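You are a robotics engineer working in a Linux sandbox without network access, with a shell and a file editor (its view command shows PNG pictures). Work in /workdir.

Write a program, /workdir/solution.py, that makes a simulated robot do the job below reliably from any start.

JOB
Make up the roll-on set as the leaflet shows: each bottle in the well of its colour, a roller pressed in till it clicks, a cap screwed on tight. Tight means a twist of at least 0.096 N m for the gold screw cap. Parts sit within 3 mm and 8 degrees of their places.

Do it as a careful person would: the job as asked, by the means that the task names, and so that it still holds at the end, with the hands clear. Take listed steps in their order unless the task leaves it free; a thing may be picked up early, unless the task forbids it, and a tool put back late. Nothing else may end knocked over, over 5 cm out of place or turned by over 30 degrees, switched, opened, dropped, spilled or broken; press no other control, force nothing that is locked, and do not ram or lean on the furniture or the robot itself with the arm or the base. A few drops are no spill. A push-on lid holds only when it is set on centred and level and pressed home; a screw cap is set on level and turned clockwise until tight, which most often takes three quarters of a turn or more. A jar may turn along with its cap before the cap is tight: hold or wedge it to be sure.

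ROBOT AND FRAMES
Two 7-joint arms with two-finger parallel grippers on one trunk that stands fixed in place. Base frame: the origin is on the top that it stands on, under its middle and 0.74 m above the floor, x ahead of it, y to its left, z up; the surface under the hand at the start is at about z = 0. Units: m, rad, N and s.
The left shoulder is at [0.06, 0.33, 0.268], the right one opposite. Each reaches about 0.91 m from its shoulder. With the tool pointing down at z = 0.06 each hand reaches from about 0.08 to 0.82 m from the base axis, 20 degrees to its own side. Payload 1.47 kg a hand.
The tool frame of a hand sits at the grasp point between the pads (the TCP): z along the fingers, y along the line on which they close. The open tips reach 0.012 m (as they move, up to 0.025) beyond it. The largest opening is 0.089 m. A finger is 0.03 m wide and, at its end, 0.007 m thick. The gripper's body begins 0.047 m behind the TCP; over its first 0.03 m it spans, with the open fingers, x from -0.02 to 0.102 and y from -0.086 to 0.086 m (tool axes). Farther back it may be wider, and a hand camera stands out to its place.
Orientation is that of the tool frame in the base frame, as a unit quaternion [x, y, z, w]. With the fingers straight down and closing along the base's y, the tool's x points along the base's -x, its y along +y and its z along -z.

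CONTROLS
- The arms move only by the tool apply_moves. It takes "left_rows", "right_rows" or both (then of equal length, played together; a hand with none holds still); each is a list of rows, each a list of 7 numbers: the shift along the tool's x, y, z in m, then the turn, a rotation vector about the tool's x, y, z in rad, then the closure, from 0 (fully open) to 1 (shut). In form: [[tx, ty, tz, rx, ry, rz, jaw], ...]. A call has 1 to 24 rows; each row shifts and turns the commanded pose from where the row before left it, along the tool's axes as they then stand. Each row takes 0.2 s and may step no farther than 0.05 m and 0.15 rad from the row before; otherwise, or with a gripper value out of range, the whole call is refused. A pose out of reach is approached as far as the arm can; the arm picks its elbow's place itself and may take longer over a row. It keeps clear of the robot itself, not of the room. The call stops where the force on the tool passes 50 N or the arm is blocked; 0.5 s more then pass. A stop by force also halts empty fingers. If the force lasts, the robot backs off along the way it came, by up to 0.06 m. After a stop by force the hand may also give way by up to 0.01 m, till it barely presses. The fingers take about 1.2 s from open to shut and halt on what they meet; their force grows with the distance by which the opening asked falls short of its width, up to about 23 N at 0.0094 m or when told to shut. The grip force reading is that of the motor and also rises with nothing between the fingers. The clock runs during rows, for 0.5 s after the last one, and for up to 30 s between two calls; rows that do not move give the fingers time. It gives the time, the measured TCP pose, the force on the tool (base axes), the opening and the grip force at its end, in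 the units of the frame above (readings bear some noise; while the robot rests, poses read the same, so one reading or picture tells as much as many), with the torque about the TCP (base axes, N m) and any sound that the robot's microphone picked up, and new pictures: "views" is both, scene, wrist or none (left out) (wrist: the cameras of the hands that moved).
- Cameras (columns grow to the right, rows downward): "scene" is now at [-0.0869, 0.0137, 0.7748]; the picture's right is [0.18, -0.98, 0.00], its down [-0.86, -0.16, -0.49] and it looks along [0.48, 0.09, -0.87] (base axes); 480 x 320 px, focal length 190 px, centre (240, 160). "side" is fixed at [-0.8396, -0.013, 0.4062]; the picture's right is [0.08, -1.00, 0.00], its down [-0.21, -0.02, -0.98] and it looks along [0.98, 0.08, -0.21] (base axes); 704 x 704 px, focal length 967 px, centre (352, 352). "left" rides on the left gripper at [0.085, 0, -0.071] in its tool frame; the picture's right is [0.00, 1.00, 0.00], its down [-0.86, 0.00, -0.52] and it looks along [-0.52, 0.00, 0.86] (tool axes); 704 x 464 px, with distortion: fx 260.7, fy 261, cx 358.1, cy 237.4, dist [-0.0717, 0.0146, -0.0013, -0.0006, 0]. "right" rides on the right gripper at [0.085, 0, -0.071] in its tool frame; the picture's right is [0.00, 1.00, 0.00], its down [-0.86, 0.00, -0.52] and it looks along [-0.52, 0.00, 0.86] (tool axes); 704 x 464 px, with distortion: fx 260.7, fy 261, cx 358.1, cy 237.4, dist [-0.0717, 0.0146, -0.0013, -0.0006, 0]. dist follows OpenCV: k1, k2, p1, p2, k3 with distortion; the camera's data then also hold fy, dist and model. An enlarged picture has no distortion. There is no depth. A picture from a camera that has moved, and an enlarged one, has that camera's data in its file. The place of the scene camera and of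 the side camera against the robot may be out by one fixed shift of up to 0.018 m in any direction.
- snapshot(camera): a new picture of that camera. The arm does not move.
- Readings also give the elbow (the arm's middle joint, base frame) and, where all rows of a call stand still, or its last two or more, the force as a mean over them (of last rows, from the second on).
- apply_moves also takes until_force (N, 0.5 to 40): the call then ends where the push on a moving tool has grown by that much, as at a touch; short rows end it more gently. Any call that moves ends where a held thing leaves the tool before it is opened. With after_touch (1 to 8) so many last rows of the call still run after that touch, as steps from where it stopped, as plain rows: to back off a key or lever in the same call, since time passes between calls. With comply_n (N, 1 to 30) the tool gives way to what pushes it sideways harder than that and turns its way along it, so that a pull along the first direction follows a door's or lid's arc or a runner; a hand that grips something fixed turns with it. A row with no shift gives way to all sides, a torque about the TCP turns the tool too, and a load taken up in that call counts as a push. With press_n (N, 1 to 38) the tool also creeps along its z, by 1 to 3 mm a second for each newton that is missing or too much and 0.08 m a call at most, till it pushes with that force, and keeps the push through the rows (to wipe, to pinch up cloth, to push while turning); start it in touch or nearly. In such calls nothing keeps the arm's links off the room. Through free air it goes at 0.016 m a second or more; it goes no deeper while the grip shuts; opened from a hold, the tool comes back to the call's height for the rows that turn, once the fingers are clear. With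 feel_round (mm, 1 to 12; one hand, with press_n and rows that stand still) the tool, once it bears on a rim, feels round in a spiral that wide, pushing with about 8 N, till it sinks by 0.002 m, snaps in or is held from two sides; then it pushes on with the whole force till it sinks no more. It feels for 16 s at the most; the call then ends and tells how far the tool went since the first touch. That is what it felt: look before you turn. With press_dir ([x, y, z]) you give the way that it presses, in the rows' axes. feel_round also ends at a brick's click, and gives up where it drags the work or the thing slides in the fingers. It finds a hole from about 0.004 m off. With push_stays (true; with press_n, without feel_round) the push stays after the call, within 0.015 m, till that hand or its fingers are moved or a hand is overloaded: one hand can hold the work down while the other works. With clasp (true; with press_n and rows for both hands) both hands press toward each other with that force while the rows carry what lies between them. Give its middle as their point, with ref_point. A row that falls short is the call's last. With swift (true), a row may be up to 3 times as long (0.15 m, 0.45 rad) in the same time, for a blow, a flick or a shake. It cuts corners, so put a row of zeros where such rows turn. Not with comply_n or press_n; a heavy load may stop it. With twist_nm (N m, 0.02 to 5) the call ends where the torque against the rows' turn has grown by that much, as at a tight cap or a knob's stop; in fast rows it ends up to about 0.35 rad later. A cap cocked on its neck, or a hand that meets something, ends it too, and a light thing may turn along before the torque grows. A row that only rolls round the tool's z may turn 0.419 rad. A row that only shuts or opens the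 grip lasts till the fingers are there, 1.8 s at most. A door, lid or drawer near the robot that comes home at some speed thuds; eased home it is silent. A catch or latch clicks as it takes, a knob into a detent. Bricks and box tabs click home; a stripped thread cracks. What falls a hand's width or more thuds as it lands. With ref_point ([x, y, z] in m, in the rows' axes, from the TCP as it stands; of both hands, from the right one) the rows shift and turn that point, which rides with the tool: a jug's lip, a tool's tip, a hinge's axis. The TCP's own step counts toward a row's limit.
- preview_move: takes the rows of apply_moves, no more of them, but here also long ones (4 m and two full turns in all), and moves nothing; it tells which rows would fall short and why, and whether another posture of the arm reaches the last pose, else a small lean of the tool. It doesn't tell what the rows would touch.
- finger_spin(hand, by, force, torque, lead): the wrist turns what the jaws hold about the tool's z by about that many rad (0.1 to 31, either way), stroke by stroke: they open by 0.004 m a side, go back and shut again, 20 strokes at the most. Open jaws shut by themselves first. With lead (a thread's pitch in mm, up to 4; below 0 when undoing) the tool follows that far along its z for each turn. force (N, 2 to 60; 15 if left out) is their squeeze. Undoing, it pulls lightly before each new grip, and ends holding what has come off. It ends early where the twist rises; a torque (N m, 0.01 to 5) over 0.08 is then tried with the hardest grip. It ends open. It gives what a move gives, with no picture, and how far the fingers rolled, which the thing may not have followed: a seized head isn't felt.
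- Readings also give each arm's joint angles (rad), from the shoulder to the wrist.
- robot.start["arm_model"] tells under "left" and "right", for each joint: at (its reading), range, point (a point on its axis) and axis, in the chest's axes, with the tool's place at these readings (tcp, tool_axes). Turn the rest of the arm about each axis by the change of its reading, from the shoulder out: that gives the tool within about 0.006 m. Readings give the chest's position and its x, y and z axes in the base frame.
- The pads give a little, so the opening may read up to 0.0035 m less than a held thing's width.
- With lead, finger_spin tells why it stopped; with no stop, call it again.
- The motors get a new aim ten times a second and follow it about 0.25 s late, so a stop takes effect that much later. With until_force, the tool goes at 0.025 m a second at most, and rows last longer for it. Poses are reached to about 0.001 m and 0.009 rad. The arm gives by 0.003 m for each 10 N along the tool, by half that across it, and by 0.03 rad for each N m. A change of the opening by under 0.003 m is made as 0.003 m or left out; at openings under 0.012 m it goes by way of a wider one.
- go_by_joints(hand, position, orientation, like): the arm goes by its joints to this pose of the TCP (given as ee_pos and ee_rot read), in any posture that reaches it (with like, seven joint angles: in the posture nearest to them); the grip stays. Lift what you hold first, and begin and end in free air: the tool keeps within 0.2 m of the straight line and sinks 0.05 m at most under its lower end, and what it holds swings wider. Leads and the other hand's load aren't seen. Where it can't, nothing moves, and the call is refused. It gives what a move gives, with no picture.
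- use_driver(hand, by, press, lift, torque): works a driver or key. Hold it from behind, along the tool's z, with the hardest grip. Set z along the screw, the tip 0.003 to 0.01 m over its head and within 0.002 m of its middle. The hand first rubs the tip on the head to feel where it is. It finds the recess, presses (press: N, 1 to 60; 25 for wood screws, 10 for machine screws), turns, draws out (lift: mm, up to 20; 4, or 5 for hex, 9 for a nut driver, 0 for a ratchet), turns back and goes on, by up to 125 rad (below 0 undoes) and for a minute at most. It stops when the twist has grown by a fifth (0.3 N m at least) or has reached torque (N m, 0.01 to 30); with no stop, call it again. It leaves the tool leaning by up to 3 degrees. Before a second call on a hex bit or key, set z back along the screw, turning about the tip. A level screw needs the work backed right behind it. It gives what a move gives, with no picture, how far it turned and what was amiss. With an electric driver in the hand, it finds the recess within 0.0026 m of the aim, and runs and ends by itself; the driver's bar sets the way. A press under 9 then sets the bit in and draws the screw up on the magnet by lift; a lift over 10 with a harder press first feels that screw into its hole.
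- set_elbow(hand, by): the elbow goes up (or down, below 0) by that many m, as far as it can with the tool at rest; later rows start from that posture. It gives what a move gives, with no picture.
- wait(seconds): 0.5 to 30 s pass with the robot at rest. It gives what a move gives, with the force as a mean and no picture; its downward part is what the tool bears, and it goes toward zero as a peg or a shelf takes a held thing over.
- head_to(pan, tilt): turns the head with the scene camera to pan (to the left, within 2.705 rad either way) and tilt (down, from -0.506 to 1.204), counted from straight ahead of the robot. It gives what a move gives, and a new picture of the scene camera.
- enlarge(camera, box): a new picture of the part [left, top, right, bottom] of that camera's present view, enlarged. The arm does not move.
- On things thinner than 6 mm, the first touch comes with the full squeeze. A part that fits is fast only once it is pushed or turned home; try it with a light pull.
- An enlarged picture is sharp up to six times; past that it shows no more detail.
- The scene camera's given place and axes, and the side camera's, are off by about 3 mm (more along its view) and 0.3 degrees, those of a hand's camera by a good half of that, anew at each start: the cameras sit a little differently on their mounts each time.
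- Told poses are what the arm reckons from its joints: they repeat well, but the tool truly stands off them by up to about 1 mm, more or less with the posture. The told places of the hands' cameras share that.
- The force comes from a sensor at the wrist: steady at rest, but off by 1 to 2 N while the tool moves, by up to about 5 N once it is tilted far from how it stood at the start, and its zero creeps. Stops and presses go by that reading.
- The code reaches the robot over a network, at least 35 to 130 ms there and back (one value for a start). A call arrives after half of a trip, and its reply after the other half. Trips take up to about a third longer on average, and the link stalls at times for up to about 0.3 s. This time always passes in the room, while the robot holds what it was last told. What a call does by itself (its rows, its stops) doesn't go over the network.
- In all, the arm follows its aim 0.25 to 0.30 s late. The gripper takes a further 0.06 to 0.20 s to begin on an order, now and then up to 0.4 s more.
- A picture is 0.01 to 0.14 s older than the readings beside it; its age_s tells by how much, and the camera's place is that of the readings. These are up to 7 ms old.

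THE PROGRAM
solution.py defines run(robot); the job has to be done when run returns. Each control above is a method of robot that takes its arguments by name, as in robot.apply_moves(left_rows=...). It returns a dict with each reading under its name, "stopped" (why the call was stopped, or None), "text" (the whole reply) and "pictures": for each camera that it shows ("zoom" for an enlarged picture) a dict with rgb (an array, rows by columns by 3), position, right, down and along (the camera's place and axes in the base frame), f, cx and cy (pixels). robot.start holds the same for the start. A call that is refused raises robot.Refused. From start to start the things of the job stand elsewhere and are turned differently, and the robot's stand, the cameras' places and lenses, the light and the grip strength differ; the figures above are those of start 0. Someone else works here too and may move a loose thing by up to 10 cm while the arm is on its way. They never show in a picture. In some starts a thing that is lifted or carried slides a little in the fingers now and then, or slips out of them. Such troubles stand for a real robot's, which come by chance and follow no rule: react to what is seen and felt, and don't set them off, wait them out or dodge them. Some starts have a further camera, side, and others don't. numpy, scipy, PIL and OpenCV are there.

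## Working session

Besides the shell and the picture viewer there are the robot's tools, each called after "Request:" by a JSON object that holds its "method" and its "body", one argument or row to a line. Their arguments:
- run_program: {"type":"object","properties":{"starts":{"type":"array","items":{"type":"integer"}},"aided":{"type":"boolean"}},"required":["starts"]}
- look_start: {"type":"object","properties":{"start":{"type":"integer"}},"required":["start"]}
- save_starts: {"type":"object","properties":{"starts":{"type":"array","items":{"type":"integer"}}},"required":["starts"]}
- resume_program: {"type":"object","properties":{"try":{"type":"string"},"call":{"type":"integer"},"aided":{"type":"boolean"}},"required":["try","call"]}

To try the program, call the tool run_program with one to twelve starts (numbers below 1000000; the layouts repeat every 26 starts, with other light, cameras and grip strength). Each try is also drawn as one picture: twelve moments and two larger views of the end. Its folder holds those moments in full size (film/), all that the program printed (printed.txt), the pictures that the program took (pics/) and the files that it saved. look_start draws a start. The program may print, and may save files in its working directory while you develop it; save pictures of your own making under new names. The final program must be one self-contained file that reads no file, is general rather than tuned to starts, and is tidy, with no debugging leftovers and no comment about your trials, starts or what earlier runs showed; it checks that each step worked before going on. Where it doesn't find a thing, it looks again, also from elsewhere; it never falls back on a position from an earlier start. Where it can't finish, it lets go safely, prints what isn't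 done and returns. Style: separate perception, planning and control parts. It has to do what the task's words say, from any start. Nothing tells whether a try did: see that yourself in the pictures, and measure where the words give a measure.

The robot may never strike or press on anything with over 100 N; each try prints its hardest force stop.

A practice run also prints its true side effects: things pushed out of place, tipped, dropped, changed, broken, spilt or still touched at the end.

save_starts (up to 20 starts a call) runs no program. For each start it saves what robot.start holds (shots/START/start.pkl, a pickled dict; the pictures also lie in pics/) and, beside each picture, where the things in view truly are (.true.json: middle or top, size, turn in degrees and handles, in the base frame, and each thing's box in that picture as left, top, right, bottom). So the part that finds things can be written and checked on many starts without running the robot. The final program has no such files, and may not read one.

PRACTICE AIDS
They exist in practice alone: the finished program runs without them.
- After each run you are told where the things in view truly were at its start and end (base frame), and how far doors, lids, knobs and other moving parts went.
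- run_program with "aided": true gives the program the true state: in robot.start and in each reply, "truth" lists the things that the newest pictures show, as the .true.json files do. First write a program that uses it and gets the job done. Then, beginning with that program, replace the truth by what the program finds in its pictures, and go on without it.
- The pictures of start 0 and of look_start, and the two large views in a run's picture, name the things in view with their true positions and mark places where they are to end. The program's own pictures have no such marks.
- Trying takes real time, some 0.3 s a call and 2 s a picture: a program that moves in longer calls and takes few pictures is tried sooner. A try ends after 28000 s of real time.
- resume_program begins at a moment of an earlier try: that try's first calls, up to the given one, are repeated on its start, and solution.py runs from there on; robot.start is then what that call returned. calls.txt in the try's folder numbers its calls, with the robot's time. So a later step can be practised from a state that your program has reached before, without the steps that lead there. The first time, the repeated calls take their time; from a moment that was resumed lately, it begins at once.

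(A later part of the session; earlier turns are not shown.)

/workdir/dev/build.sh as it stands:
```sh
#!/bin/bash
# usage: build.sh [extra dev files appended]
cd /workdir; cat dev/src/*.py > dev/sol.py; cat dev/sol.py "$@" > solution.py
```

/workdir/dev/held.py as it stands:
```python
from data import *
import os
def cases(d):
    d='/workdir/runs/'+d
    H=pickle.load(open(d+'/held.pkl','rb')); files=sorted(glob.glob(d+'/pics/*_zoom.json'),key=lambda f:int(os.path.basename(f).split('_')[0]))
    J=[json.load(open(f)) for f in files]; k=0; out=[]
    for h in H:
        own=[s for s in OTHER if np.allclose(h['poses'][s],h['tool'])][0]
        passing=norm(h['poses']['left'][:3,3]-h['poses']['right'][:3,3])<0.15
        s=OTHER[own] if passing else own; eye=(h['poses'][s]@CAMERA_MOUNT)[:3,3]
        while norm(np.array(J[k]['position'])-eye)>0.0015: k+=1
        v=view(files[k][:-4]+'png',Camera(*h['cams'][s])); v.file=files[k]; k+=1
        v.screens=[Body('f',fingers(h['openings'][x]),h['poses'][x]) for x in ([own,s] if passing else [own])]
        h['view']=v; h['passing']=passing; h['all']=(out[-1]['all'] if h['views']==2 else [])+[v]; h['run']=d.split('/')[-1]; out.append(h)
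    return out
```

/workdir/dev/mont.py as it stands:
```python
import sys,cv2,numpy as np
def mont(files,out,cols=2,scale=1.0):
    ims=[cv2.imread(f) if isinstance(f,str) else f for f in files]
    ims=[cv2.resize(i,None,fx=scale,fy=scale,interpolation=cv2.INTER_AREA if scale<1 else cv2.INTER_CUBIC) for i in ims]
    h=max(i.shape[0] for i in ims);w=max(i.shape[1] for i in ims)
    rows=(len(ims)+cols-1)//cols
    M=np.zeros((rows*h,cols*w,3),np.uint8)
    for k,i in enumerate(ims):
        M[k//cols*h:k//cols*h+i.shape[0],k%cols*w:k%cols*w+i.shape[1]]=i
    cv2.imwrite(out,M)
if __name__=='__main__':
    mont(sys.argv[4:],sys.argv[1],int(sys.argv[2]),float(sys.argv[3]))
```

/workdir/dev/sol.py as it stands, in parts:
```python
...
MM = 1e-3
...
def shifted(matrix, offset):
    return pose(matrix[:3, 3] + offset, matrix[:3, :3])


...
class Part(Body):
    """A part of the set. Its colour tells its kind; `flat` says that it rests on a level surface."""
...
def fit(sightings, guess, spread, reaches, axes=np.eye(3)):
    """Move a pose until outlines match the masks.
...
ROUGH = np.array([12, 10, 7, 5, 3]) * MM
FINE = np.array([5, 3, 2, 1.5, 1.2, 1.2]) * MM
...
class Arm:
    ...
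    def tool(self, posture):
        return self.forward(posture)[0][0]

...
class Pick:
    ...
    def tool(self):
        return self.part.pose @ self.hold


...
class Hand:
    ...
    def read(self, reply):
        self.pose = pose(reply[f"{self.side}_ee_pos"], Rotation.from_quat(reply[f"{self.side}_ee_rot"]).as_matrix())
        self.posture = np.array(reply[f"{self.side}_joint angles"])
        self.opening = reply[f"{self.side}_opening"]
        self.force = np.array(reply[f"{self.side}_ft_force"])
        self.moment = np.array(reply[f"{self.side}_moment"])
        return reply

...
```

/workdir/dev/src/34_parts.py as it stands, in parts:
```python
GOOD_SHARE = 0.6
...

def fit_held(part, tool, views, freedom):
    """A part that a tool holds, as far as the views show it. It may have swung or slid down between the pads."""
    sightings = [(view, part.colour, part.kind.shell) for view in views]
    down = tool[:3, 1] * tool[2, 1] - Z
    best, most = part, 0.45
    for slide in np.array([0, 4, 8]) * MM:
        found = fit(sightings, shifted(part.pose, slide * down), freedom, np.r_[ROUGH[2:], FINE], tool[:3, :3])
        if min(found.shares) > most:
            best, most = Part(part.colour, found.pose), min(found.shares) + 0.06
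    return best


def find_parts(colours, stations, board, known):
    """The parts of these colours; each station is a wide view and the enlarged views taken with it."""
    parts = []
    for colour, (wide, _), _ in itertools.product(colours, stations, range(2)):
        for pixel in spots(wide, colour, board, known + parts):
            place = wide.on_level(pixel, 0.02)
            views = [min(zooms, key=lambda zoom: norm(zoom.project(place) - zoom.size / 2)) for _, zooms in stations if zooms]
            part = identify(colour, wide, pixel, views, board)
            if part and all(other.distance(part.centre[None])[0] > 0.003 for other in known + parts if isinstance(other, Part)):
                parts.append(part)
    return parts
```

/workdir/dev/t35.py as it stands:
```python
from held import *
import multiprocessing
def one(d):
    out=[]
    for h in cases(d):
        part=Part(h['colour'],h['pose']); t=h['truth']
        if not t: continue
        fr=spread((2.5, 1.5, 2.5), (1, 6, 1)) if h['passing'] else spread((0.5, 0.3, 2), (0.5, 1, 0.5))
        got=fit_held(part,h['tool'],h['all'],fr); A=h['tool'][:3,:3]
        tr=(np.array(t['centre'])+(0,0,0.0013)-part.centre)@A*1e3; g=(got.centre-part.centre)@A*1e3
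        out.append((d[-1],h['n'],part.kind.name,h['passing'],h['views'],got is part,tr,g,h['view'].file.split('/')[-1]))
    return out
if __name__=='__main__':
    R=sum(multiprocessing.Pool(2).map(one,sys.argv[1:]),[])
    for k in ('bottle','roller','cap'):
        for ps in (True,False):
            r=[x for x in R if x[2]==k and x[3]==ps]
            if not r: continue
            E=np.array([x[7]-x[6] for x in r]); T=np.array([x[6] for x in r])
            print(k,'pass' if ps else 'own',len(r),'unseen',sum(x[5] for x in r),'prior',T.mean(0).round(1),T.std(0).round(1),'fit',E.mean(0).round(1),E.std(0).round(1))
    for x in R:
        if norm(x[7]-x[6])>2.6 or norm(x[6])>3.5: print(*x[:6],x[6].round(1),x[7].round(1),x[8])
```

View /tmp/m.png

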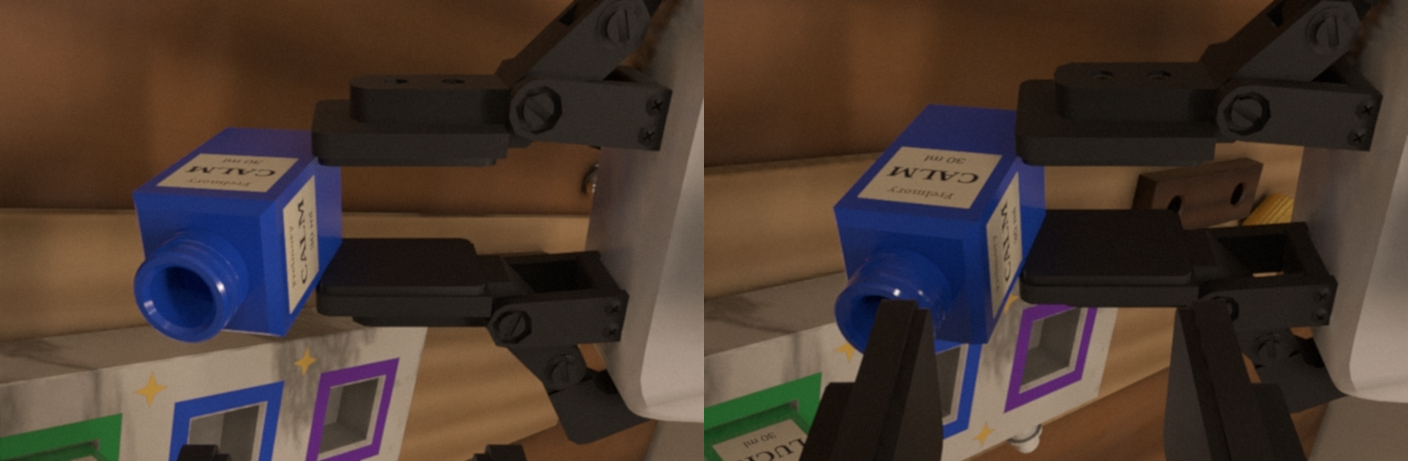

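```bash
cd /workdir; grep -h "held" runs/037_start*/events.txt | grep -v "held thing" | wc -l; grep -H "fit \[0. 0. 0.\]" runs/037_start*/events.txt | cut -c1-200; grep -E "^#(5[0-9]|6[0-9]) " runs/037_start34/events.txt | cut -c1-700; grep -E "^(5[5-9]|6[0-5]) " runs/037_start34/trace.txt | cut -c1-300; cat dev/t35.py
```

```text
252
runs/037_start28/events.txt:#188 t279 r538   held pale roller 1 fit [0. 0. 0.] 0.0 true (array([ 0.5,  0.9, -0.5]), 45, 45)
runs/037_start28/events.txt:#190 t281 r542   held pale roller 2 fit [0. 0. 0.] 0.0 true (array([ 0.5,  0.9, -0.5]), 45, 45)
runs/037_start29/events.txt:#171 t215 r459   held pale roller 2 fit [0. 0. 0.] 0.0 true (array([-1.2, -0.5, -0.7]), 44, 45)
runs/037_start29/events.txt:#206 t272 r569   held pale roller 2 fit [0. 0. 0.] 0.0 true (array([-0.1,  0. ,  0.7]), 45, 45)
runs/037_start30/events.txt:#152 t214 r420   held pale roller 1 fit [0. 0. 0.] 0.0 true (array([ 0.1, -0.8,  0.7]), 90, 90)
runs/037_start30/events.txt:#154 t215 r425   held pale roller 2 fit [0. 0. 0.] 0.0 true (array([ 0.1, -0.8,  0.7]), 90, 90)
runs/037_start30/events.txt:#188 t276 r535   held pale roller 1 fit [0. 0. 0.] 0.0 true (array([ 0.3, -0.4,  0. ]), 45, 45)
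runs/037_start30/events.txt:#190 t277 r539   held pale roller 2 fit [0. 0. 0.] 0.0 true (array([ 0.3, -0.4,  0. ]), 45, 45)
runs/037_start30/events.txt:#258 t395 r736   held pale roller 1 fit [0. 0. 0.] 0.0 true (array([0.6, 1. , 0.9]), 45, 45)
runs/037_start30/events.txt:#260 t396 r739   held pale roller 2 fit [0. 0. 0.] 0.0 true (array([0.6, 1. , 0.9]), 45, 45)
runs/037_start32/events.txt:#238 t336 r666   held pale roller 2 fit [0. 0. 0.] 0.0 true (array([ 0.6, -0.9,  0.1]), 45, 45)
runs/037_start33/events.txt:#117 t171 r346   held blue bottle 1 fit [0. 0. 0.] 0.0 true (array([ 1.2,  0.9, 21.8]), 58, 45)
runs/037_start33/events.txt:#119 t172 r350   held blue bottle 2 fit [0. 0. 0.] 0.0 true (array([ 1.2,  0.9, 21.8]), 58, 45)
runs/037_start33/events.txt:#341 t464 r912   held pale roller 2 fit [0. 0. 0.] 0.0 true (array([ 1.7, -0.4, -0.7]), 45, 45)
runs/037_start33/events.txt:#373 t516 r1007   held pale roller 1 fit [0. 0. 0.] 0.0 true (array([-1.8, -0.9,  1.1]), 45, 45)
runs/037_start33/events.txt:#375 t517 r1010   held pale roller 2 fit [0. 0. 0.] 0.0 true (array([-1.8, -0.9,  1.1]), 45, 45)
#57 t19 r96 surveyed [('red', [0.418, -0.035, 0.014], 90, 1), ('green', [0.181, 0.076, 0.014], 90, 1), ('blue', [0.591, 0.136, 0.014], 90, 1), ('purple', [0.48, 0.182, 0.042], 0, 1), ('pale', [0.232, 0.11, 0.009], 101, 1), ('pale', [0.561, 0.246, 0.018], 100, 1), ('pale', [0.275, -0.128, 0.009], 100, 1), ('pale', [0.373, -0.063, 0.009], 100, 1), ('gold', [0.164, 0.014, 0.017], 72, 0), ('gold', [0.517, 0.298, 0.022], 90, 1), ('gold', [0.692, 0.357, 0.013], 90, 1), ('gold', [0.198, -0.146, 0.022], 90, 1)]
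#57 t19 r96 checkpoint 57 call 57
#57 t19 r96 STEP seat_bottle red
#57 t19 r96  pick red bottle right pass [ 0.418 -0.035  0.014] tilt 90 flat 1 cost 1.5 open 40 pitch 90 lean 0 back 0.08 
#62 t38 r111   apply_moves: stopped in row 2 (right hand): FORCE 
#64 t40 r113   MISSED 0.0405
#64 t40 r113 SETBACK the right hand missed the red bottle ['attempt', 'seat_bottle', 'set_in', 'fetch', 'take_up']
58 30.2 apply_moves right {'right_rows': [0.0, 0.0, 0.0, 0.0, 0.0, 0.0, 1, 0.55]} -> [0.2678, -0.0781, 0.3199] [0.719, -0.525, 0.122, 2.26, 0.066, 1.403, 1.599] [-0.1, 0.2, -0.1] 0.0405 
59 34.3 go_by_joints right {'position': [0.41, -0.019, 0.111], 'like': [0.681, 0.158, 0.046, 2.21, -0.011, 0.775, -1.302]} -> [0.4102, -0.0191, 0.1116] [0.682, 0.161, 0.044, 2.204, -0.01, 0.782, -1.302] [-0.2, 0.1, 0.1] 0.0405 
61 35.5 apply_moves right {'right_rows': [-0.0007, -0.001, 0.03, 0.0002, 0.0017, -0.0021, 2, 0.55]} -> [0.4097, -0.0196, 0.0808] [0.681, 0.218, 0.045, 2.232, -0.016, 0.695, -1.299] [-0.4, 0.0, 0.0] 0.0405 
62 37.6 apply_moves right {'right_rows': [-0.0, 0.0, 0.05, 0.0, 0.0, 0.0, 2, 0.55], 'until_force': 4} -> [0.4091, -0.0203, 0.0521] [0.677, 0.279, 0.049, 2.251, -0.023, 0.614, -1.292] [-0.2, -0.1, 1.0] 0.0405 stopped in row 2 (right hand): the force on the tool changed by as much as was asked; the co
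63 38.4 apply_moves right {'right_rows': [0.0, 0.0, 0.0, 0.0, 0.0, 0.0, 1, 0.55]} -> [0.4092, -0.0203, 0.0522] [0.677, 0.281, 0.049, 2.25, -0.023, 0.614, -1.292] [-0.4, -0.2, 0.7] 0.04 
64 39.6 apply_moves right {'right_rows': [0.0001, 0.0005, -0.0593, -0.0005, 0.0021, -0.0036, 3, 0.55]} -> [0.4096, -0.0198, 0.1117] [0.665, 0.154, 0.063, 2.215, -0.014, 0.771, -1.307] [-0.2, 0.3, -0.1] 0.0405 
from held import *
def one(d):
    out=[]
    for h in cases(d):
        part=Part(h['colour'],h['pose']); t=h['truth']
        if not t: continue
        fr=spread((2.5, 1.5, 2.5), (1, 6, 1)) if h['passing'] else spread((0.5, 0.3, 2), (0.5, 1, 0.5))
        got=fit_held(part,h['tool'],h['all'],fr); A=h['tool'][:3,:3]
        tr=(np.array(t['centre'])+(0,0,0.0013)-part.centre)@A*1e3; g=(got.centre-part.centre)@A*1e3
        out.append((d[-1],h['n'],part.kind.name,h['passing'],h['views'],got is part,tr,g,h['view'].file.split('/')[-1]))
    return out
if __name__=='__main__':
    R=sum(multiprocessing.Pool(2).map(one,sys.argv[1:]),[])
    for k in ('bottle','roller','cap'):
        for ps in (True,False):
            r=[x for x in R if x[2]==k and x[3]==ps]
            if not r: continue
            E=np.array([x[7]-x[6] for x in r]); T=np.array([x[6] for x in r])
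            print(k,'pass' if ps else 'own',len(r),'unseen',sum(x[5] for x in r),'prior',T.mean(0).round(1),T.std(0).round(1),'fit',E.mean(0).round(1),E.std(0).round(1))
    for x in R:
        if norm(x[7]-x[6])>2.6 or norm(x[6])>3.5: print(*x[:6],x[6].round(1),x[7].round(1),x[8])
```

```bash
cd /workdir; grep -E "surveyed|pick red" runs/037_start34/events.txt | cut -c1-260; ls runs/037_start34/pics | grep png | tr '\n' ' ' | cut -c1-1100; cat dev/held.py
```

```text
#57 t19 r96 surveyed [('red', [0.418, -0.035, 0.014], 90, 1), ('green', [0.181, 0.076, 0.014], 90, 1), ('blue', [0.591, 0.136, 0.014], 90, 1), ('purple', [0.48, 0.182, 0.042], 0, 1), ('pale', [0.232, 0.11, 0.009], 101, 1), ('pale', [0.561, 0.246, 0.018], 100, 
#57 t19 r96  pick red bottle right pass [ 0.418 -0.035  0.014] tilt 90 flat 1 cost 1.5 open 40 pitch 90 lean 0 back 0.08 
#121 t66 r195 surveyed [('red', [0.434, -0.009, 0.014], 90, 1), ('green', [0.181, 0.076, 0.014], 90, 1), ('blue', [0.591, 0.136, 0.014], 90, 1), ('purple', [0.48, 0.182, 0.042], 0, 1), ('pale', [0.232, 0.11, 0.009], 101, 1), ('pale', [0.56, 0.246, 0.018], 100,
#121 t66 r195  pick red bottle left pass [ 0.434 -0.009  0.014] tilt 90 flat 1 cost 1.6 open 40 pitch 90 lean 0 back 0.08 
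#507 t898 r1575 surveyed [('gold', [0.262, 0.2, 0.013], 90, 1)]
000_left.png 000_right.png 000_scene.png 000_side.png 002_left.png 004_left.png 005_zoom.png 006_left.png 009_right.png 010_zoom.png 011_right.png 013_left.png 014_zoom.png 015_zoom.png 016_zoom.png 017_zoom.png 018_zoom.png 020_right.png 021_zoom.png 022_zoom.png 023_zoom.png 024_zoom.png 025_zoom.png 026_zoom.png 027_zoom.png 028_zoom.png 029_zoom.png 032_left.png 033_zoom.png 034_zoom.png 035_zoom.png 036_zoom.png 037_zoom.png 038_zoom.png 039_zoom.png 040_zoom.png 041_zoom.png 042_zoom.png 043_zoom.png 044_zoom.png 047_right.png 048_zoom.png 049_zoom.png 050_zoom.png 051_zoom.png 052_zoom.png 053_zoom.png 054_zoom.png 055_zoom.png 056_zoom.png 057_zoom.png 058_zoom.png 059_zoom.png 060_zoom.png 064_zoom.png 078_left.png 080_right.png 082_left.png 083_zoom.png 084_zoom.png 085_zoom.png 086_zoom.png 087_zoom.png 088_zoom.png 089_zoom.png 091_right.png 092_zoom.png 094_zoom.png 095_zoom.png 096_zoom.png 097_zoom.png 098_zoom.png 099_zoom.png 100_zoom.png 101_zoom.png 102_zoom.png 104_left.png 105_zoom.png 107_zoom.png 108_zoom.png 109_zoom.png 110_zoom.png 111_zoom.png 112_zoom.png 
from data import *
import os
def cases(d):
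    d='/workdir/runs/'+d
    H=pickle.load(open(d+'/held.pkl','rb')); files=sorted(glob.glob(d+'/pics/*_zoom.json'),key=lambda f:int(os.path.basename(f).split('_')[0]))
    J=[json.load(open(f)) for f in files]; k=0; out=[]
    for h in H:
        own=[s for s in OTHER if np.allclose(h['poses'][s],h['tool'])][0]
        passing=norm(h['poses']['left'][:3,3]-h['poses']['right'][:3,3])<0.15
        s=OTHER[own] if passing else own; eye=(h['poses'][s]@CAMERA_MOUNT)[:3,3]
        while norm(np.array(J[k]['position'])-eye)>0.0015: k+=1
        v=view(files[k][:-4]+'png',Camera(*h['cams'][s])); v.file=files[k]; k+=1
        v.screens=[Body('f',fingers(h['openings'][x]),h['poses'][x]) for x in ([own,s] if passing else [own])]
        h['view']=v; h['passing']=passing; h['all']=(out[-1]['all'] if h['views']==2 else [])+[v]; h['run']=d.split('/')[-1]; out.append(h)
    return out
```

```bash
cd /workdir; python3 dev/mont.py /tmp/m.png 2 1.0 runs/037_start34/pics/064_zoom.png runs/037_start34/pics/078_left.png; grep -n -E "^(5[7-9]|6[0-4]) " runs/037_start34/calls.txt
```

```text
57:57 20.5 s enlarge
58:58 30.2 s apply_moves
59:59 34.3 s go_by_joints
60:60 34.3 s enlarge
61:61 35.5 s apply_moves
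62:62 37.6 s apply_moves
63:63 38.4 s apply_moves
64:64 39.6 s apply_moves
```

View /tmp/m.png

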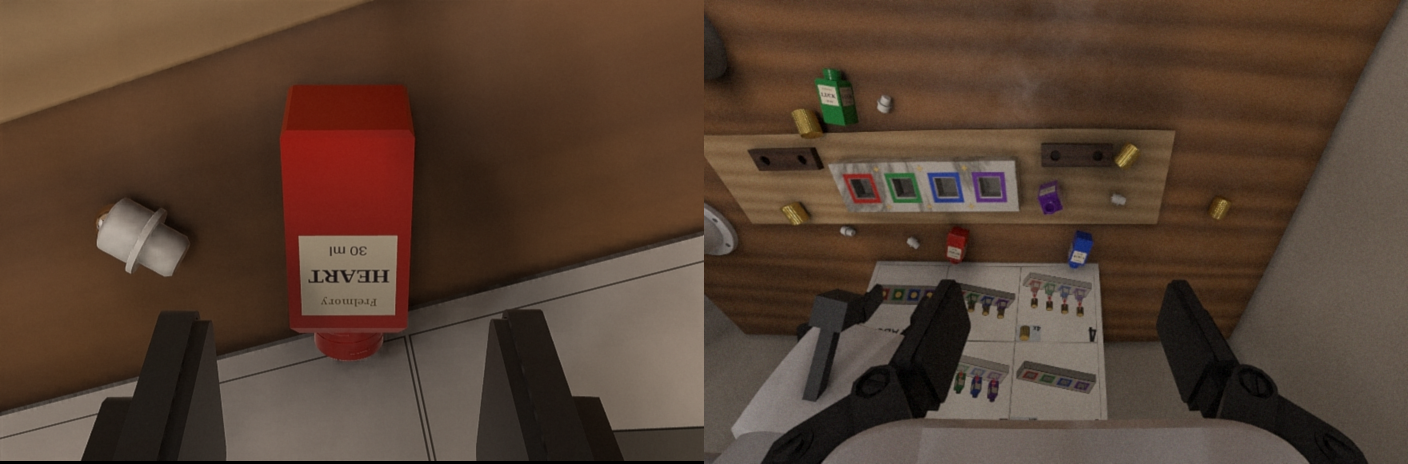

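```bash
cd /workdir; export OMP_NUM_THREADS=1 OPENBLAS_NUM_THREADS=1; cd dev; time python3 t35.py 037_start2{7,8,9} 037_start3{0,1,2,3,4} 2>&1 | cut -c1-200; cd ..
python3 - <<'E'
import re
p='dev/src/34_parts.py'; s=open(p).read()
old=s[s.index('def fit_held'):s.index('def find_parts')]
new='''def fit_held(part, tool, views, freedom):
    """A part that a tool holds, as far as the views show it. It may have swung, or slid down or toward the fingertips."""
    sightings = [(view, part.colour, part.kind.shell) for view in views]
    down, along = tool[:3, 1] * tool[2, 1] - Z, tool[:3, 2]
    small = [slide * down for slide in np.array([0, 4, 8]) * MM]
    large = [slide * way for slide in np.arange(0.006, 0.4 * part.kind.length, 0.005) for way in (down, along)]
    for slides, most in ((small, 0.45), (large, GOOD_SHARE)):
        best = None
        for slide in slides:
            found = fit(sightings, shifted(part.pose, slide), freedom, np.r_[ROUGH[2:], FINE], tool[:3, :3])
            if min(found.shares) > most:
                best, most = Part(part.colour, found.pose), min(found.shares) + 0.06
        if best:
            return best
    return part


'''
open(p,'w').write(s.replace(old,new))
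E
dev/build.sh dev/log.py dev/full.py; cd dev; time python3 t35.py 037_start2{7,8,9} 037_start3{0,1,2,3,4} 2>&1 | cut -c1-200
```

```text
bottle pass 34 unseen 2 prior [-1.1  0.   1.1] [1.  0.6 5.1] fit [ 0.8 -0.  -0.7] [0.9 0.5 5.1]
bottle own 32 unseen 0 prior [-0.1 -0.  -1.3] [0.6 0.3 0.9] fit [ 0.1 -0.1  1.3] [0.6 0.4 0.6]
roller pass 62 unseen 14 prior [-1.2 -0.  -0.8] [0.9 0.5 0.5] fit [0.1 0.  0.7] [0.9 0.7 0.6]
roller own 32 unseen 0 prior [-0.3 -0.  -0.7] [0.7 0.4 0.8] fit [ 0.4 -0.   0.7] [0.6 0.4 1. ]
cap pass 60 unseen 0 prior [-1.7  0.1 -0.7] [0.7 0.4 0.7] fit [2.3 0.1 0.6] [0.6 0.7 0.8]
cap own 32 unseen 0 prior [ 0.7 -0.2 -2.4] [0.7 0.3 0.9] fit [-0.6 -0.   2. ] [0.6 0.4 0.6]
7 440 cap True 1 False [-1.8 -0.3 -0.6] [0.6 0.6 0.5] 494_zoom.json
7 442 cap True 2 False [-1.8 -0.3 -0.6] [0.4 0.6 0.3] 496_zoom.json
7 515 cap True 1 False [-2.7  0.1 -0.4] [ 0.8 -0.6 -0.4] 575_zoom.json
7 517 cap True 2 False [-2.7  0.1 -0.4] [-0.2 -0.4 -0. ] 577_zoom.json
7 573 cap True 1 False [-2.4 -0.4  0. ] [ 0.5 -0.9  0.6] 636_zoom.json
8 364 cap True 1 False [-1.2  0.1 -1.2] [ 1.5 -0.9 -0.5] 420_zoom.json
8 366 cap True 2 False [-1.2  0.1 -1.2] [ 1.3 -0.9 -0.4] 423_zoom.json
8 407 cap True 1 False [-0.9  0.3 -0.5] [1.7 0.7 1.1] 467_zoom.json
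8 470 cap True 1 False [-0.6 -0.  -1.9] [ 1.6  0.7 -0. ] 533_zoom.json
9 171 roller True 2 True [-2.1 -0.5 -1.6] [0. 0. 0.] 200_zoom.json
9 180 roller False 1 False [ 1.4  0.6 -2.3] [0.5 0.1 0.3] 210_zoom.json
9 389 cap True 1 False [-1.7  0.2  0.8] [1.  0.2 2.3] 440_zoom.json
9 391 cap True 2 False [-1.7  0.2  0.8] [0.9 0.3 2.1] 443_zoom.json
9 425 cap True 1 False [-1.5  0.5 -0.6] [ 1.3  0.5 -0.1] 480_zoom.json
9 438 cap False 1 False [ 1.4 -0.4 -2.8] [ 0.1 -0.4 -0.1] 496_zoom.json
9 500 cap True 1 False [-3.3 -0.9 -0.8] [-0.3 -0.6 -0.2] 571_zoom.json
9 563 cap True 1 False [-1.2  0.3  0.2] [ 1.5 -0.5  1.1] 637_zoom.json
9 565 cap True 2 False [-1.2  0.3  0.2] [ 1.1 -0.5  1.3] 639_zoom.json
0 363 cap True 1 False [-0.5  0.  -1. ] [ 2.1 -0.4  0.3] 416_zoom.json
0 365 cap True 2 False [-0.5  0.  -1. ] [ 1.9 -0.5  0.1] 418_zoom.json
1 384 cap True 1 False [-2.3  0.1  1.1] [-1.4 -0.2 -2.1] 430_zoom.json
1 395 cap False 1 False [ 0.8  0.3 -3.5] [ 0.2 -0.3 -1.8] 441_zoom.json
1 419 cap True 1 False [-2.2  0.7 -1. ] [ 1.  -0.5 -0.1] 466_zoom.json
1 421 cap True 2 False [-2.2  0.7 -1. ] [ 0.9 -0.4 -0.2] 468_zoom.json
1 431 cap False 1 False [ 2.1 -0.1 -4.5] [-0.  -0.1 -0.4] 479_zoom.json
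1 495 cap True 1 False [-2.5  1.  -1.1] [ 0.4  0.2 -0.5] 549_zoom.json
2 81 bottle False 1 False [ 0.   0.7 -2.3] [0.1 0.4 0.5] 092_zoom.json
2 159 bottle False 1 False [-0.8 -0.7 -2.5] [-0.1  0.2 -0.1] 186_zoom.json
2 177 roller False 1 False [-0.6  0.3 -1.2] [0.3 0.4 1.5] 206_zoom.json
3 117 bottle True 1 True [ 0.3  0.9 20.9] [0. 0. 0.] 141_zoom.json
3 119 bottle True 2 True [ 0.3  0.9 20.9] [0. 0. 0.] 143_zoom.json
3 275 bottle True 2 False [-2.7 -1.1 -0.3] [-0.4 -0.7  0.8] 314_zoom.json
3 373 roller True 1 True [-2.8 -0.9  0.1] [0. 0. 0.] 423_zoom.json
3 375 roller True 2 True [-2.8 -0.9  0.1] [0. 0. 0.] 425_zoom.json
3 467 cap True 1 False [-1.1 -0.1 -1. ] [1.5 0.5 0.3] 524_zoom.json
3 516 cap False 1 False [ 1.5 -0.8 -3.2] [ 0.  -0.2 -1. ] 580_zoom.json
3 542 cap True 1 False [-2.   0.4 -1.1] [ 1.4  0.2 -0.1] 607_zoom.json
3 544 cap True 2 False [-2.   0.4 -1.1] [0.7 0.  0.1] 609_zoom.json
3 555 cap False 1 False [ 1.8 -0.7 -3.4] [ 0.3 -0.2 -0.7] 623_zoom.json
3 585 cap True 1 False [-2.  -0.7 -0.7] [ 0.8 -1.6 -0.6] 656_zoom.json
3 597 cap False 1 False [ 2.3 -0.2  1.2] [ 0.6 -0.2  4.1] 668_zoom.json
4 194 bottle True 1 False [-1.   0.4  3.4] [ 1.9 -0.6  3.8] 221_zoom.json
4 196 bottle True 2 False [-1.   0.4  3.4] [-0.2  0.2  3.6] 223_zoom.json
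4 384 cap True 1 False [-2.1 -0.  -0.8] [0.1 1.3 0.1] 438_zoom.json
4 418 cap True 1 False [-1.5  0.1 -1.7] [ 1.  -0.4 -1.1] 474_zoom.json
4 420 cap True 2 False [-1.5  0.1 -1.7] [ 1.  -0.4 -0.9] 476_zoom.json
4 457 cap True 1 False [-1.5 -0.5 -1. ] [0.8 0.4 0.1] 517_zoom.json
4 459 cap True 2 False [-1.5 -0.5 -1. ] [1.  0.4 0. ] 519_zoom.json
4 518 cap True 1 False [-2.4  0.1 -0.7] [ 0.3 -0.6 -1.1] 581_zoom.json
4 520 cap True 2 False [-2.4  0.1 -0.7] [ 0.6 -0.7 -0.9] 583_zoom.json
bottle pass 34 unseen 0 prior [-1.1  0.   1.1] [1.  0.6 5.1] fit [ 0.8 -0.   0.6] [0.9 0.6 0.4]
bottle own 32 unseen 0 prior [-0.1 -0.  -1.3] [0.6 0.3 0.9] fit [ 0.1 -0.1  1.3] [0.6 0.4 0.6]
roller pass 62 unseen 14 prior [-1.2 -0.  -0.8] [0.9 0.5 0.5] fit [0.1 0.  0.7] [0.9 0.7 0.6]
roller own 32 unseen 0 prior [-0.3 -0.  -0.7] [0.7 0.4 0.8] fit [ 0.4 -0.   0.7] [0.6 0.4 1. ]
cap pass 60 unseen 0 prior [-1.7  0.1 -0.7] [0.7 0.4 0.7] fit [2.3 0.1 0.6] [0.6 0.7 0.8]
cap own 32 unseen 0 prior [ 0.7 -0.2 -2.4] [0.7 0.3 0.9] fit [-0.6 -0.   2. ] [0.6 0.4 0.6]
7 440 cap True 1 False [-1.8 -0.3 -0.6] [0.6 0.6 0.5] 494_zoom.json
7 442 cap True 2 False [-1.8 -0.3 -0.6] [0.4 0.6 0.3] 496_zoom.json
7 515 cap True 1 False [-2.7  0.1 -0.4] [ 0.8 -0.6 -0.4] 575_zoom.json
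7 517 cap True 2 False [-2.7  0.1 -0.4] [-0.2 -0.4 -0. ] 577_zoom.json
7 573 cap True 1 False [-2.4 -0.4  0. ] [ 0.5 -0.9  0.6] 636_zoom.json
8 364 cap True 1 False [-1.2  0.1 -1.2] [ 1.5 -0.9 -0.5] 420_zoom.json
8 366 cap True 2 False [-1.2  0.1 -1.2] [ 1.3 -0.9 -0.4] 423_zoom.json
8 407 cap True 1 False [-0.9  0.3 -0.5] [1.7 0.7 1.1] 467_zoom.json
8 470 cap True 1 False [-0.6 -0.  -1.9] [ 1.6  0.7 -0. ] 533_zoom.json
9 171 roller True 2 True [-2.1 -0.5 -1.6] [0. 0. 0.] 200_zoom.json
9 180 roller False 1 False [ 1.4  0.6 -2.3] [0.5 0.1 0.3] 210_zoom.json
9 389 cap True 1 False [-1.7  0.2  0.8] [1.  0.2 2.3] 440_zoom.json
9 391 cap True 2 False [-1.7  0.2  0.8] [0.9 0.3 2.1] 443_zoom.json
9 425 cap True 1 False [-1.5  0.5 -0.6] [ 1.3  0.5 -0.1] 480_zoom.json
9 438 cap False 1 False [ 1.4 -0.4 -2.8] [ 0.1 -0.4 -0.1] 496_zoom.json
9 500 cap True 1 False [-3.3 -0.9 -0.8] [-0.3 -0.6 -0.2] 571_zoom.json
9 563 cap True 1 False [-1.2  0.3  0.2] [ 1.5 -0.5  1.1] 637_zoom.json
9 565 cap True 2 False [-1.2  0.3  0.2] [ 1.1 -0.5  1.3] 639_zoom.json
0 363 cap True 1 False [-0.5  0.  -1. ] [ 2.1 -0.4  0.3] 416_zoom.json
0 365 cap True 2 False [-0.5  0.  -1. ] [ 1.9 -0.5  0.1] 418_zoom.json
1 384 cap True 1 False [-2.3  0.1  1.1] [-1.4 -0.2 -2.1] 430_zoom.json
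1 395 cap False 1 False [ 0.8  0.3 -3.5] [ 0.2 -0.3 -1.8] 441_zoom.json
1 419 cap True 1 False [-2.2  0.7 -1. ] [ 1.  -0.5 -0.1] 466_zoom.json
1 421 cap True 2 False [-2.2  0.7 -1. ] [ 0.9 -0.4 -0.2] 468_zoom.json
1 431 cap False 1 False [ 2.1 -0.1 -4.5] [-0.  -0.1 -0.4] 479_zoom.json
1 495 cap True 1 False [-2.5  1.  -1.1] [ 0.4  0.2 -0.5] 549_zoom.json
2 81 bottle False 1 False [ 0.   0.7 -2.3] [0.1 0.4 0.5] 092_zoom.json
2 159 bottle False 1 False [-0.8 -0.7 -2.5] [-0.1  0.2 -0.1] 186_zoom.json
2 177 roller False 1 False [-0.6  0.3 -1.2] [0.3 0.4 1.5] 206_zoom.json
3 117 bottle True 1 False [ 0.3  0.9 20.9] [-0.3 -0.4 22. ] 141_zoom.json
3 119 bottle True 2 False [ 0.3  0.9 20.9] [ 0.1 -0.3 22.2] 143_zoom.json
3 275 bottle True 2 False [-2.7 -1.1 -0.3] [-0.4 -0.7  0.8] 314_zoom.json
3 373 roller True 1 True [-2.8 -0.9  0.1] [0. 0. 0.] 423_zoom.json
3 375 roller True 2 True [-2.8 -0.9  0.1] [0. 0. 0.] 425_zoom.json
3 467 cap True 1 False [-1.1 -0.1 -1. ] [1.5 0.5 0.3] 524_zoom.json
3 516 cap False 1 False [ 1.5 -0.8 -3.2] [ 0.  -0.2 -1. ] 580_zoom.json
3 542 cap True 1 False [-2.   0.4 -1.1] [ 1.4  0.2 -0.1] 607_zoom.json
3 544 cap True 2 False [-2.   0.4 -1.1] [0.7 0.  0.1] 609_zoom.json
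3 555 cap False 1 False [ 1.8 -0.7 -3.4] [ 0.3 -0.2 -0.7] 623_zoom.json
3 585 cap True 1 False [-2.  -0.7 -0.7] [ 0.8 -1.6 -0.6] 656_zoom.json
3 597 cap False 1 False [ 2.3 -0.2  1.2] [ 0.6 -0.2  4.1] 668_zoom.json
4 194 bottle True 1 False [-1.   0.4  3.4] [ 1.9 -0.6  3.8] 221_zoom.json
4 196 bottle True 2 False [-1.   0.4  3.4] [-0.2  0.2  3.6] 223_zoom.json
4 384 cap True 1 False [-2.1 -0.  -0.8] [0.1 1.3 0.1] 438_zoom.json
4 418 cap True 1 False [-1.5  0.1 -1.7] [ 1.  -0.4 -1.1] 474_zoom.json
4 420 cap True 2 False [-1.5  0.1 -1.7] [ 1.  -0.4 -0.9] 476_zoom.json
4 457 cap True 1 False [-1.5 -0.5 -1. ] [0.8 0.4 0.1] 517_zoom.json
4 459 cap True 2 False [-1.5 -0.5 -1. ] [1.  0.4 0. ] 519_zoom.json
4 518 cap True 1 False [-2.4  0.1 -0.7] [ 0.3 -0.6 -1.1] 581_zoom.json
4 520 cap True 2 False [-2.4  0.1 -0.7] [ 0.6 -0.7 -0.9] 583_zoom.json
real	0m21.457s
user	0m37.520s
sys	0m2.030s

real	0m18.923s
user	0m34.009s
sys	0m1.533s
```

```bash
cd /workdir; cat dev/src/40_arm.py
```

```text
# ======================================================================================
# PLANNING
# ======================================================================================

def about(axis, angles):
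    """Rotations about y (axis 1) or z (axis 2), one for each angle."""
    angles = np.asarray(angles, float)
    i, j = (axis + 1) % 3, (axis + 2) % 3
    matrices = np.zeros(angles.shape + (3, 3))
    matrices[..., axis, axis] = 1
    matrices[..., i, i] = matrices[..., j, j] = np.cos(angles)
    matrices[..., j, i] = np.sin(angles)
    matrices[..., i, j] = -np.sin(angles)
    return matrices


def wrapped(angles):
    return (angles + np.pi) % (2 * np.pi) - np.pi


class Arm:
    """Kinematics of one arm, whose joints turn about z, y, z, y, z, y, z when it stands upright."""

    LIMIT_MARGIN = np.array([0.2, 0.2, 0.2, 0.07, 0.2, 0.15, 0.12])
    LINK_RADII = np.array([0.095, 0.06, 0.065, 0.082, 0.06, 0.052, 0.052, 0.058, 0.048, 0.042])

    def __init__(self, model, chest):
        points, axes = np.array(model["point"]) + chest, unit(model["axis"])
        upright, tool = np.eye(4), pose(np.array(model["tcp"]) + chest, np.array(model["tool_axes"]).T)
        joints, self.signs = [], np.ones(7)
        for i, reading in enumerate(model["at"]):
            point, axis = to_world(upright, points[i]), upright[:3, :3] @ axes[i]
            joints.append(point)
            self.signs[i] = np.sign(axis[2 - i % 2])
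            back = turn(axis, -reading)
            upright = pose(point - back @ point, back) @ upright
        tool = upright @ tool
        self.shoulder = joints[1]
        self.upper, self.fore, self.last = joints[3] - joints[1], joints[5] - joints[3], tool[:3, 3] - joints[5]
        self.tool_axes = np.round(tool[:3, :3])
        self.low = np.array(model["range"])[:, 0] + self.LIMIT_MARGIN
        self.high = np.array(model["range"])[:, 1] - self.LIMIT_MARGIN
        self.foot = Body("arm foot", ARM_FOOT, pose(self.shoulder * (1, 1, 0)))

    def forward(self, postures):
        """Tool poses, and the centres of the spheres that cover the links, for joint angles."""
        q = np.atleast_2d(postures) * self.signs
        upper = about(2, q[:, 0]) @ about(1, q[:, 1]) @ about(2, q[:, 2])
        fore = upper @ about(1, q[:, 3])
        last = fore @ about(2, q[:, 4]) @ about(1, q[:, 5])
        elbow = self.shoulder + upper @ self.upper
        wrist = elbow + fore @ self.fore
        tools = np.tile(np.eye(4), (len(q), 1, 1))
        tools[:, :3, :3] = last @ about(2, q[:, 6]) @ self.tool_axes
        tools[:, :3, 3] = wrist + last @ self.last
        links = [self.shoulder + upper @ (self.upper * share) for share in ((0, 0, 0), (0, 0, 0.38), (0.4, 0, 0.68))]
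        links += [elbow] + [wrist - fore @ (self.fore * (0, 0, share)) for share in (0.72, 0.48, 0.24, 0)]
        links += [wrist + last @ (self.last * share) for share in ((0.9, 0, 0.03), (1, 0, 0.26))]
        return tools, np.stack(links, axis=1)

    def tool(self, posture):
        return self.forward(posture)[0][0]

    def postures(self, tool, step=0.04):
        """All postures that reach a tool pose, sampled along the last joint's range."""
        q7 = np.arange(-np.pi, np.pi, step)
        last = tool[:3, :3] @ self.tool_axes.T @ about(2, -q7)
        span = tool[:3, 3] - last @ self.last - self.shoulder
        lengths = norm(self.upper), norm(self.fore)
        bend = (norm(span) ** 2 - lengths[0] ** 2 - lengths[1] ** 2) / (2 * lengths[0] * lengths[1])
        straight = np.arctan2(self.upper[0], self.upper[2]) - np.arctan2(self.fore[0], self.fore[2])
        q4 = straight + np.arccos(np.clip(bend, -1, 1))
        in_fore = about(1, -q4) @ self.upper + self.fore
        in_last = np.einsum("nji,nj->ni", last, span)
        lean = in_fore[:, 2] / np.hypot(in_last[:, 0], in_last[:, 2])
        solvable = (np.abs(bend) < 0.97) & (np.abs(lean) < 1)
        found = []
        for wrist_side in (-1, 1):
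            q6 = wrapped(wrist_side * np.arccos(np.clip(lean, -1, 1)) - np.arctan2(in_last[:, 0], in_last[:, 2]))
            turned = np.einsum("nij,nj->ni", about(1, q6), in_last)
            q5 = np.arctan2(in_fore[:, 1], in_fore[:, 0]) - np.arctan2(turned[:, 1], turned[:, 0])
            upper = last @ about(1, -q6) @ about(2, -q5) @ about(1, -q4)
            for side in (-1, 1):
                q1 = np.arctan2(side * upper[:, 1, 2], side * upper[:, 0, 2])
                q2 = side * np.arccos(np.clip(upper[:, 2, 2], -1, 1))
                q3 = np.arctan2(side * upper[:, 2, 1], -side * upper[:, 2, 0])
                found.append(np.column_stack([q1, q2, q3, q4, wrapped(q5), q6, q7])[solvable])
        found = np.vstack(found) * self.signs
        return found[((found > self.low) & (found < self.high)).all(1)]

    def follow(self, posture, tool):
        """The posture that the arm slides into when its tool moves a short way to this pose."""
        posture = np.array(posture, float)
        for _ in range(6):
            tools = self.forward(np.vstack([posture, posture + 1e-4 * np.eye(7)]))[0]
            turns = Rotation.from_matrix(tool[:3, :3] @ tools[:, :3, :3].transpose(0, 2, 1)).as_rotvec()
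            misses = np.hstack([tool[:3, 3] - tools[:, :3, 3], 0.3 * turns])
            slope = (misses[0] - misses[1:]).T / 1e-4
            posture += slope.T @ np.linalg.solve(slope @ slope.T + 1e-4 * np.eye(6), misses[0])
        in_range = (posture > self.low - 0.7 * self.LIMIT_MARGIN) & (posture < self.high + 0.7 * self.LIMIT_MARGIN)
        return posture if in_range.all() and norm(misses[0]) < MM else None


ARM_BERTH = 0.03
SELF_BERTH = 0.018
ELBOW_LIMIT = -0.105


def awkwardness(postures):
    """How far postures are from the plain one with the elbow up and the wrist unturned."""
    q = np.abs(postures)
    return 0.8 * q[..., 2] ** 2 + 0.12 * q[..., 4] ** 2 + 0.3 * np.maximum(q[..., 1] - 0.9, 0) ** 2


def travel(start, postures):
    """A measure of the time and the sweep that it takes to go from one posture to others."""
    change = np.abs(postures - start)
    return 0.4 * change.max(-1) + 0.12 * change[..., :6].sum(-1)


def hand_spheres(opening, fine=False):
    """Spheres (x, y, z, radius) that cover the gripper; `fine` gives the fingers as surface points."""
    half, tip = opening / 2 / MM, tip_reach(opening) / MM
    spheres = [(0, y, z, r) for y in (-28, 0, 28) for z, r in ((-68, 25), (-95, 30))]
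    spheres += [(0, -12, -132, 38), (0, 12, -132, 38), (-38, 0, -86, 22), (-38, 0, -105, 22),
                (87, 0, -73, 21), (62, 0, -98, 13)]
    finger = [(0, half + 11, tip - 45, 15), (0, half + 26, tip - 62, 13), (0, half + 33, tip - 80, 13)]
    if fine:
        finger += [(x, half + y, tip - z, 0) for x in np.linspace(-15, 15, 7) for y in (0, 7.5)
                   for z in ((0 if abs(x) < 15 else 2), 6, 12, 19, 27, 36)]
        finger += [(x, half + 10.5, tip - z, 4.5) for x in (-3.5, 3.5) for z in (12, 18, 25, 32)]
    else:
        finger += [(x, half + 4, tip - z, 10) for x in (-8, 8) for z in (7, 24)]
    spheres += [(x, side * y, z, r) for x, y, z, r in finger for side in (-1, 1)]
    return np.array(spheres) * MM


def cover(body):
    """Spheres (x, y, z, radius) that cover a part."""
    radius, half_length = norm(body.solid.corners[:, :2]).max(), body.solid.high[2]
    heights = np.linspace(-1, 1, 3) * (half_length - 0.6 * radius)
    return np.column_stack([to_world(body.pose, np.outer(heights, Z)), np.full(3, 1.1 * radius)])


def placed(tools, spheres):
    """Centres of the tool's spheres for each tool pose."""
    return spheres[:, :3] @ tools[:, :3, :3].transpose(0, 2, 1) + tools[:, None, :3, 3]


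def gaps_to(bodies, centres, radii, horizon=0.06):
    """For each row of spheres, its least distance from the bodies, up to the horizon."""
    gaps = np.full(len(centres), horizon)
    if not len(centres):
        return gaps
    low, high = centres.min((0, 1)), centres.max((0, 1))
    middle, extent = (low + high)[None] / 2, norm(high - low) / 2 + np.max(radii) + horizon
    for body in bodies:
        if body.distance(middle)[0] < extent:
            gaps = np.minimum(gaps, (body.distance(centres) - radii).min(-1))
    return gaps


def gaps_between(centres, radii, others, other_radii):
    """For each row of spheres, its least distance from the other spheres."""
    squared = (centres ** 2).sum(-1)[..., None] + (others ** 2).sum(-1)[..., None, :]
    distances = np.sqrt(np.maximum(squared - 2 * centres @ np.swapaxes(others, -1, -2), 0))
    return (distances - radii[:, None] - other_radii).min((1, 2))


class Space:
    """The room that one arm has, with the things about it and the other arm at rest."""

    def __init__(self, arm, spheres, bodies, robot_bodies, other):
        self.arm, self.spheres, self.bodies, self.robot_bodies, self.other = arm, spheres, bodies, robot_bodies, other

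    def occupied(self, posture, wide=0.0):
        """Centres and radii of the spheres that cover the arm and its hand, with a `wide` berth round the links."""
        tools, links = self.arm.forward(posture)
        return np.vstack([links[0], placed(tools, self.spheres)[0]]), np.r_[Arm.LINK_RADII + wide, self.spheres[:, 3]]

    def gaps(self, postures, with_hand=True, sliding=False):
        """The clearance of each posture; without the hand, only the hand's to the robot counts.

        The arm goes by its joints only with a wide berth to the robot's own parts; it may slide closer.
        """
        tools, links = self.arm.forward(postures)
        hand, hand_radii, link_radii = placed(tools, self.spheres), self.spheres[:, 3], Arm.LINK_RADII
        outer, outer_radii = np.hstack([links[:, 6:], hand]), np.r_[link_radii[6:], hand_radii]
        berth = 0 if sliding else SELF_BERTH
        gaps = [gaps_to(self.bodies, links[:, 2:], link_radii[2:]),
                gaps_to([self.arm.foot] if sliding else self.robot_bodies, outer, outer_radii, 0.08) - berth,
                gaps_between(hand, hand_radii, links[:, :6], link_radii[:6]) - berth,
                gaps_between(links, link_radii, *self.other),
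                links[:, 3, 0] - ELBOW_LIMIT]
        if with_hand:
            gaps += [gaps_to(self.bodies, hand, hand_radii), gaps_between(hand, hand_radii, *self.other)]
        return np.min(gaps, axis=0)

    def best_posture(self, tool, start, margin=0.012, then=()):
        """The cheapest clear posture for a tool pose from which the tool can go on straight to `then`."""
        postures = self.arm.postures(tool)
        if not len(postures):
            return None, np.inf
        costs = awkwardness(postures) + travel(start, postures)
        order = np.argsort(costs)[:160]
        postures, gaps = postures[order], self.gaps(postures[order], with_hand=False)
        costs = np.where(gaps > margin, costs[order] + 30 * np.maximum(0.04 - gaps, 0), np.inf)
        for i in np.argsort(costs)[:24:4]:
            if np.isfinite(costs[i]) and all(self.leads_to(postures[i], goal, margin) for goal in then):
                return postures[i], costs[i]
        return None, np.inf

    def leads_to(self, posture, tool, margin):
        end = self.arm.follow(posture, tool)
        return end is not None and self.gaps(end, with_hand=False, sliding=True)[0] > margin / 2

    def advance(self, a, b, margin):
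        """The farthest posture on the even way from a to b that is reached clear of things, or None.

        Both a and b count as clear; where one of them has less room than the margin, the way may too.
        """
        postures = np.linspace(a, b, int(np.abs(b - a).max() / 0.03) + 3)
        tips, gaps = self.arm.forward(postures)[0][:, :3, 3], self.gaps(postures)
        leaving, arriving = (np.minimum(gaps[end] + 0.1 * norm(tips - tips[end]), margin) for end in (0, -1))
        if (gaps >= np.minimum(leaving, arriving) - 0.002).all():
            return b
        good = np.flatnonzero(np.cumprod(gaps >= leaving - 0.002) * (gaps >= leaving))
        return postures[good[-2]] if len(good) > 4 else None

    def grow(self, tree, target, margin):
        """Add to a tree of ways the one that comes nearest to a posture, and return it."""
        way = tree[np.argmin(travel(np.array([way[-1] for way in tree]), target))]
        end = self.advance(way[-1], target, margin)
        if end is not None:
            tree.append(way + [end])
            return tree[-1]
        return None

    def path(self, start, goal, margin, seed=0):
        """Postures to pass on the way to the goal, found by growing a tree from each end; or None."""
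        random, trees = np.random.default_rng(seed), ([[start]], [[goal]])
        raised = (self.arm.follow(q, shifted(self.arm.tool(q), rise * Z)) for rise in (0.05, 0.12) for q in (start, goal))
        drawn = (np.clip(start + random.random(7) * (goal - start) + random.normal(0, 0.25 + i / 500, 7), self.arm.low, self.arm.high)
                 for i in range(500))
        for i, target in enumerate(itertools.chain([goal], raised, drawn)):
            if i and (target is None or self.gaps(target)[0] < margin):
                continue
            first = (i + 1) % 2 if i else 0
            way = self.grow(trees[first], target, margin)
            other = way and self.grow(trees[1 - first], way[-1], margin)
            if other and other[-1] is way[-1]:
                return self.smoothed((way + other[-2::-1])[::1 - 2 * first], margin)
        return None

    def smoothed(self, postures, margin):
        kept, i = [], 0
        while i < len(postures) - 1:
            j = next(j for j in range(len(postures) - 1, i, -1)
                     if j == i + 1 or self.advance(postures[i], postures[j], margin) is postures[j])
            kept += self.legs(postures[i], postures[j])
            i = j
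        return kept

    def legs(self, a, b):
        """The even way from a to b, cut so that the tool keeps near the straight line in each leg."""
        tips = self.arm.forward(np.linspace(a, b, 13))[0][:, :3, 3]
        bulge, sag = norm(tips - np.linspace(tips[0], tips[-1], 13)).max(), tips[[0, -1], 2].min() - tips[:, 2].min()
        return [b] if bulge < 0.15 and sag < 0.035 else self.legs(a, (a + b) / 2) + self.legs((a + b) / 2, b)
```

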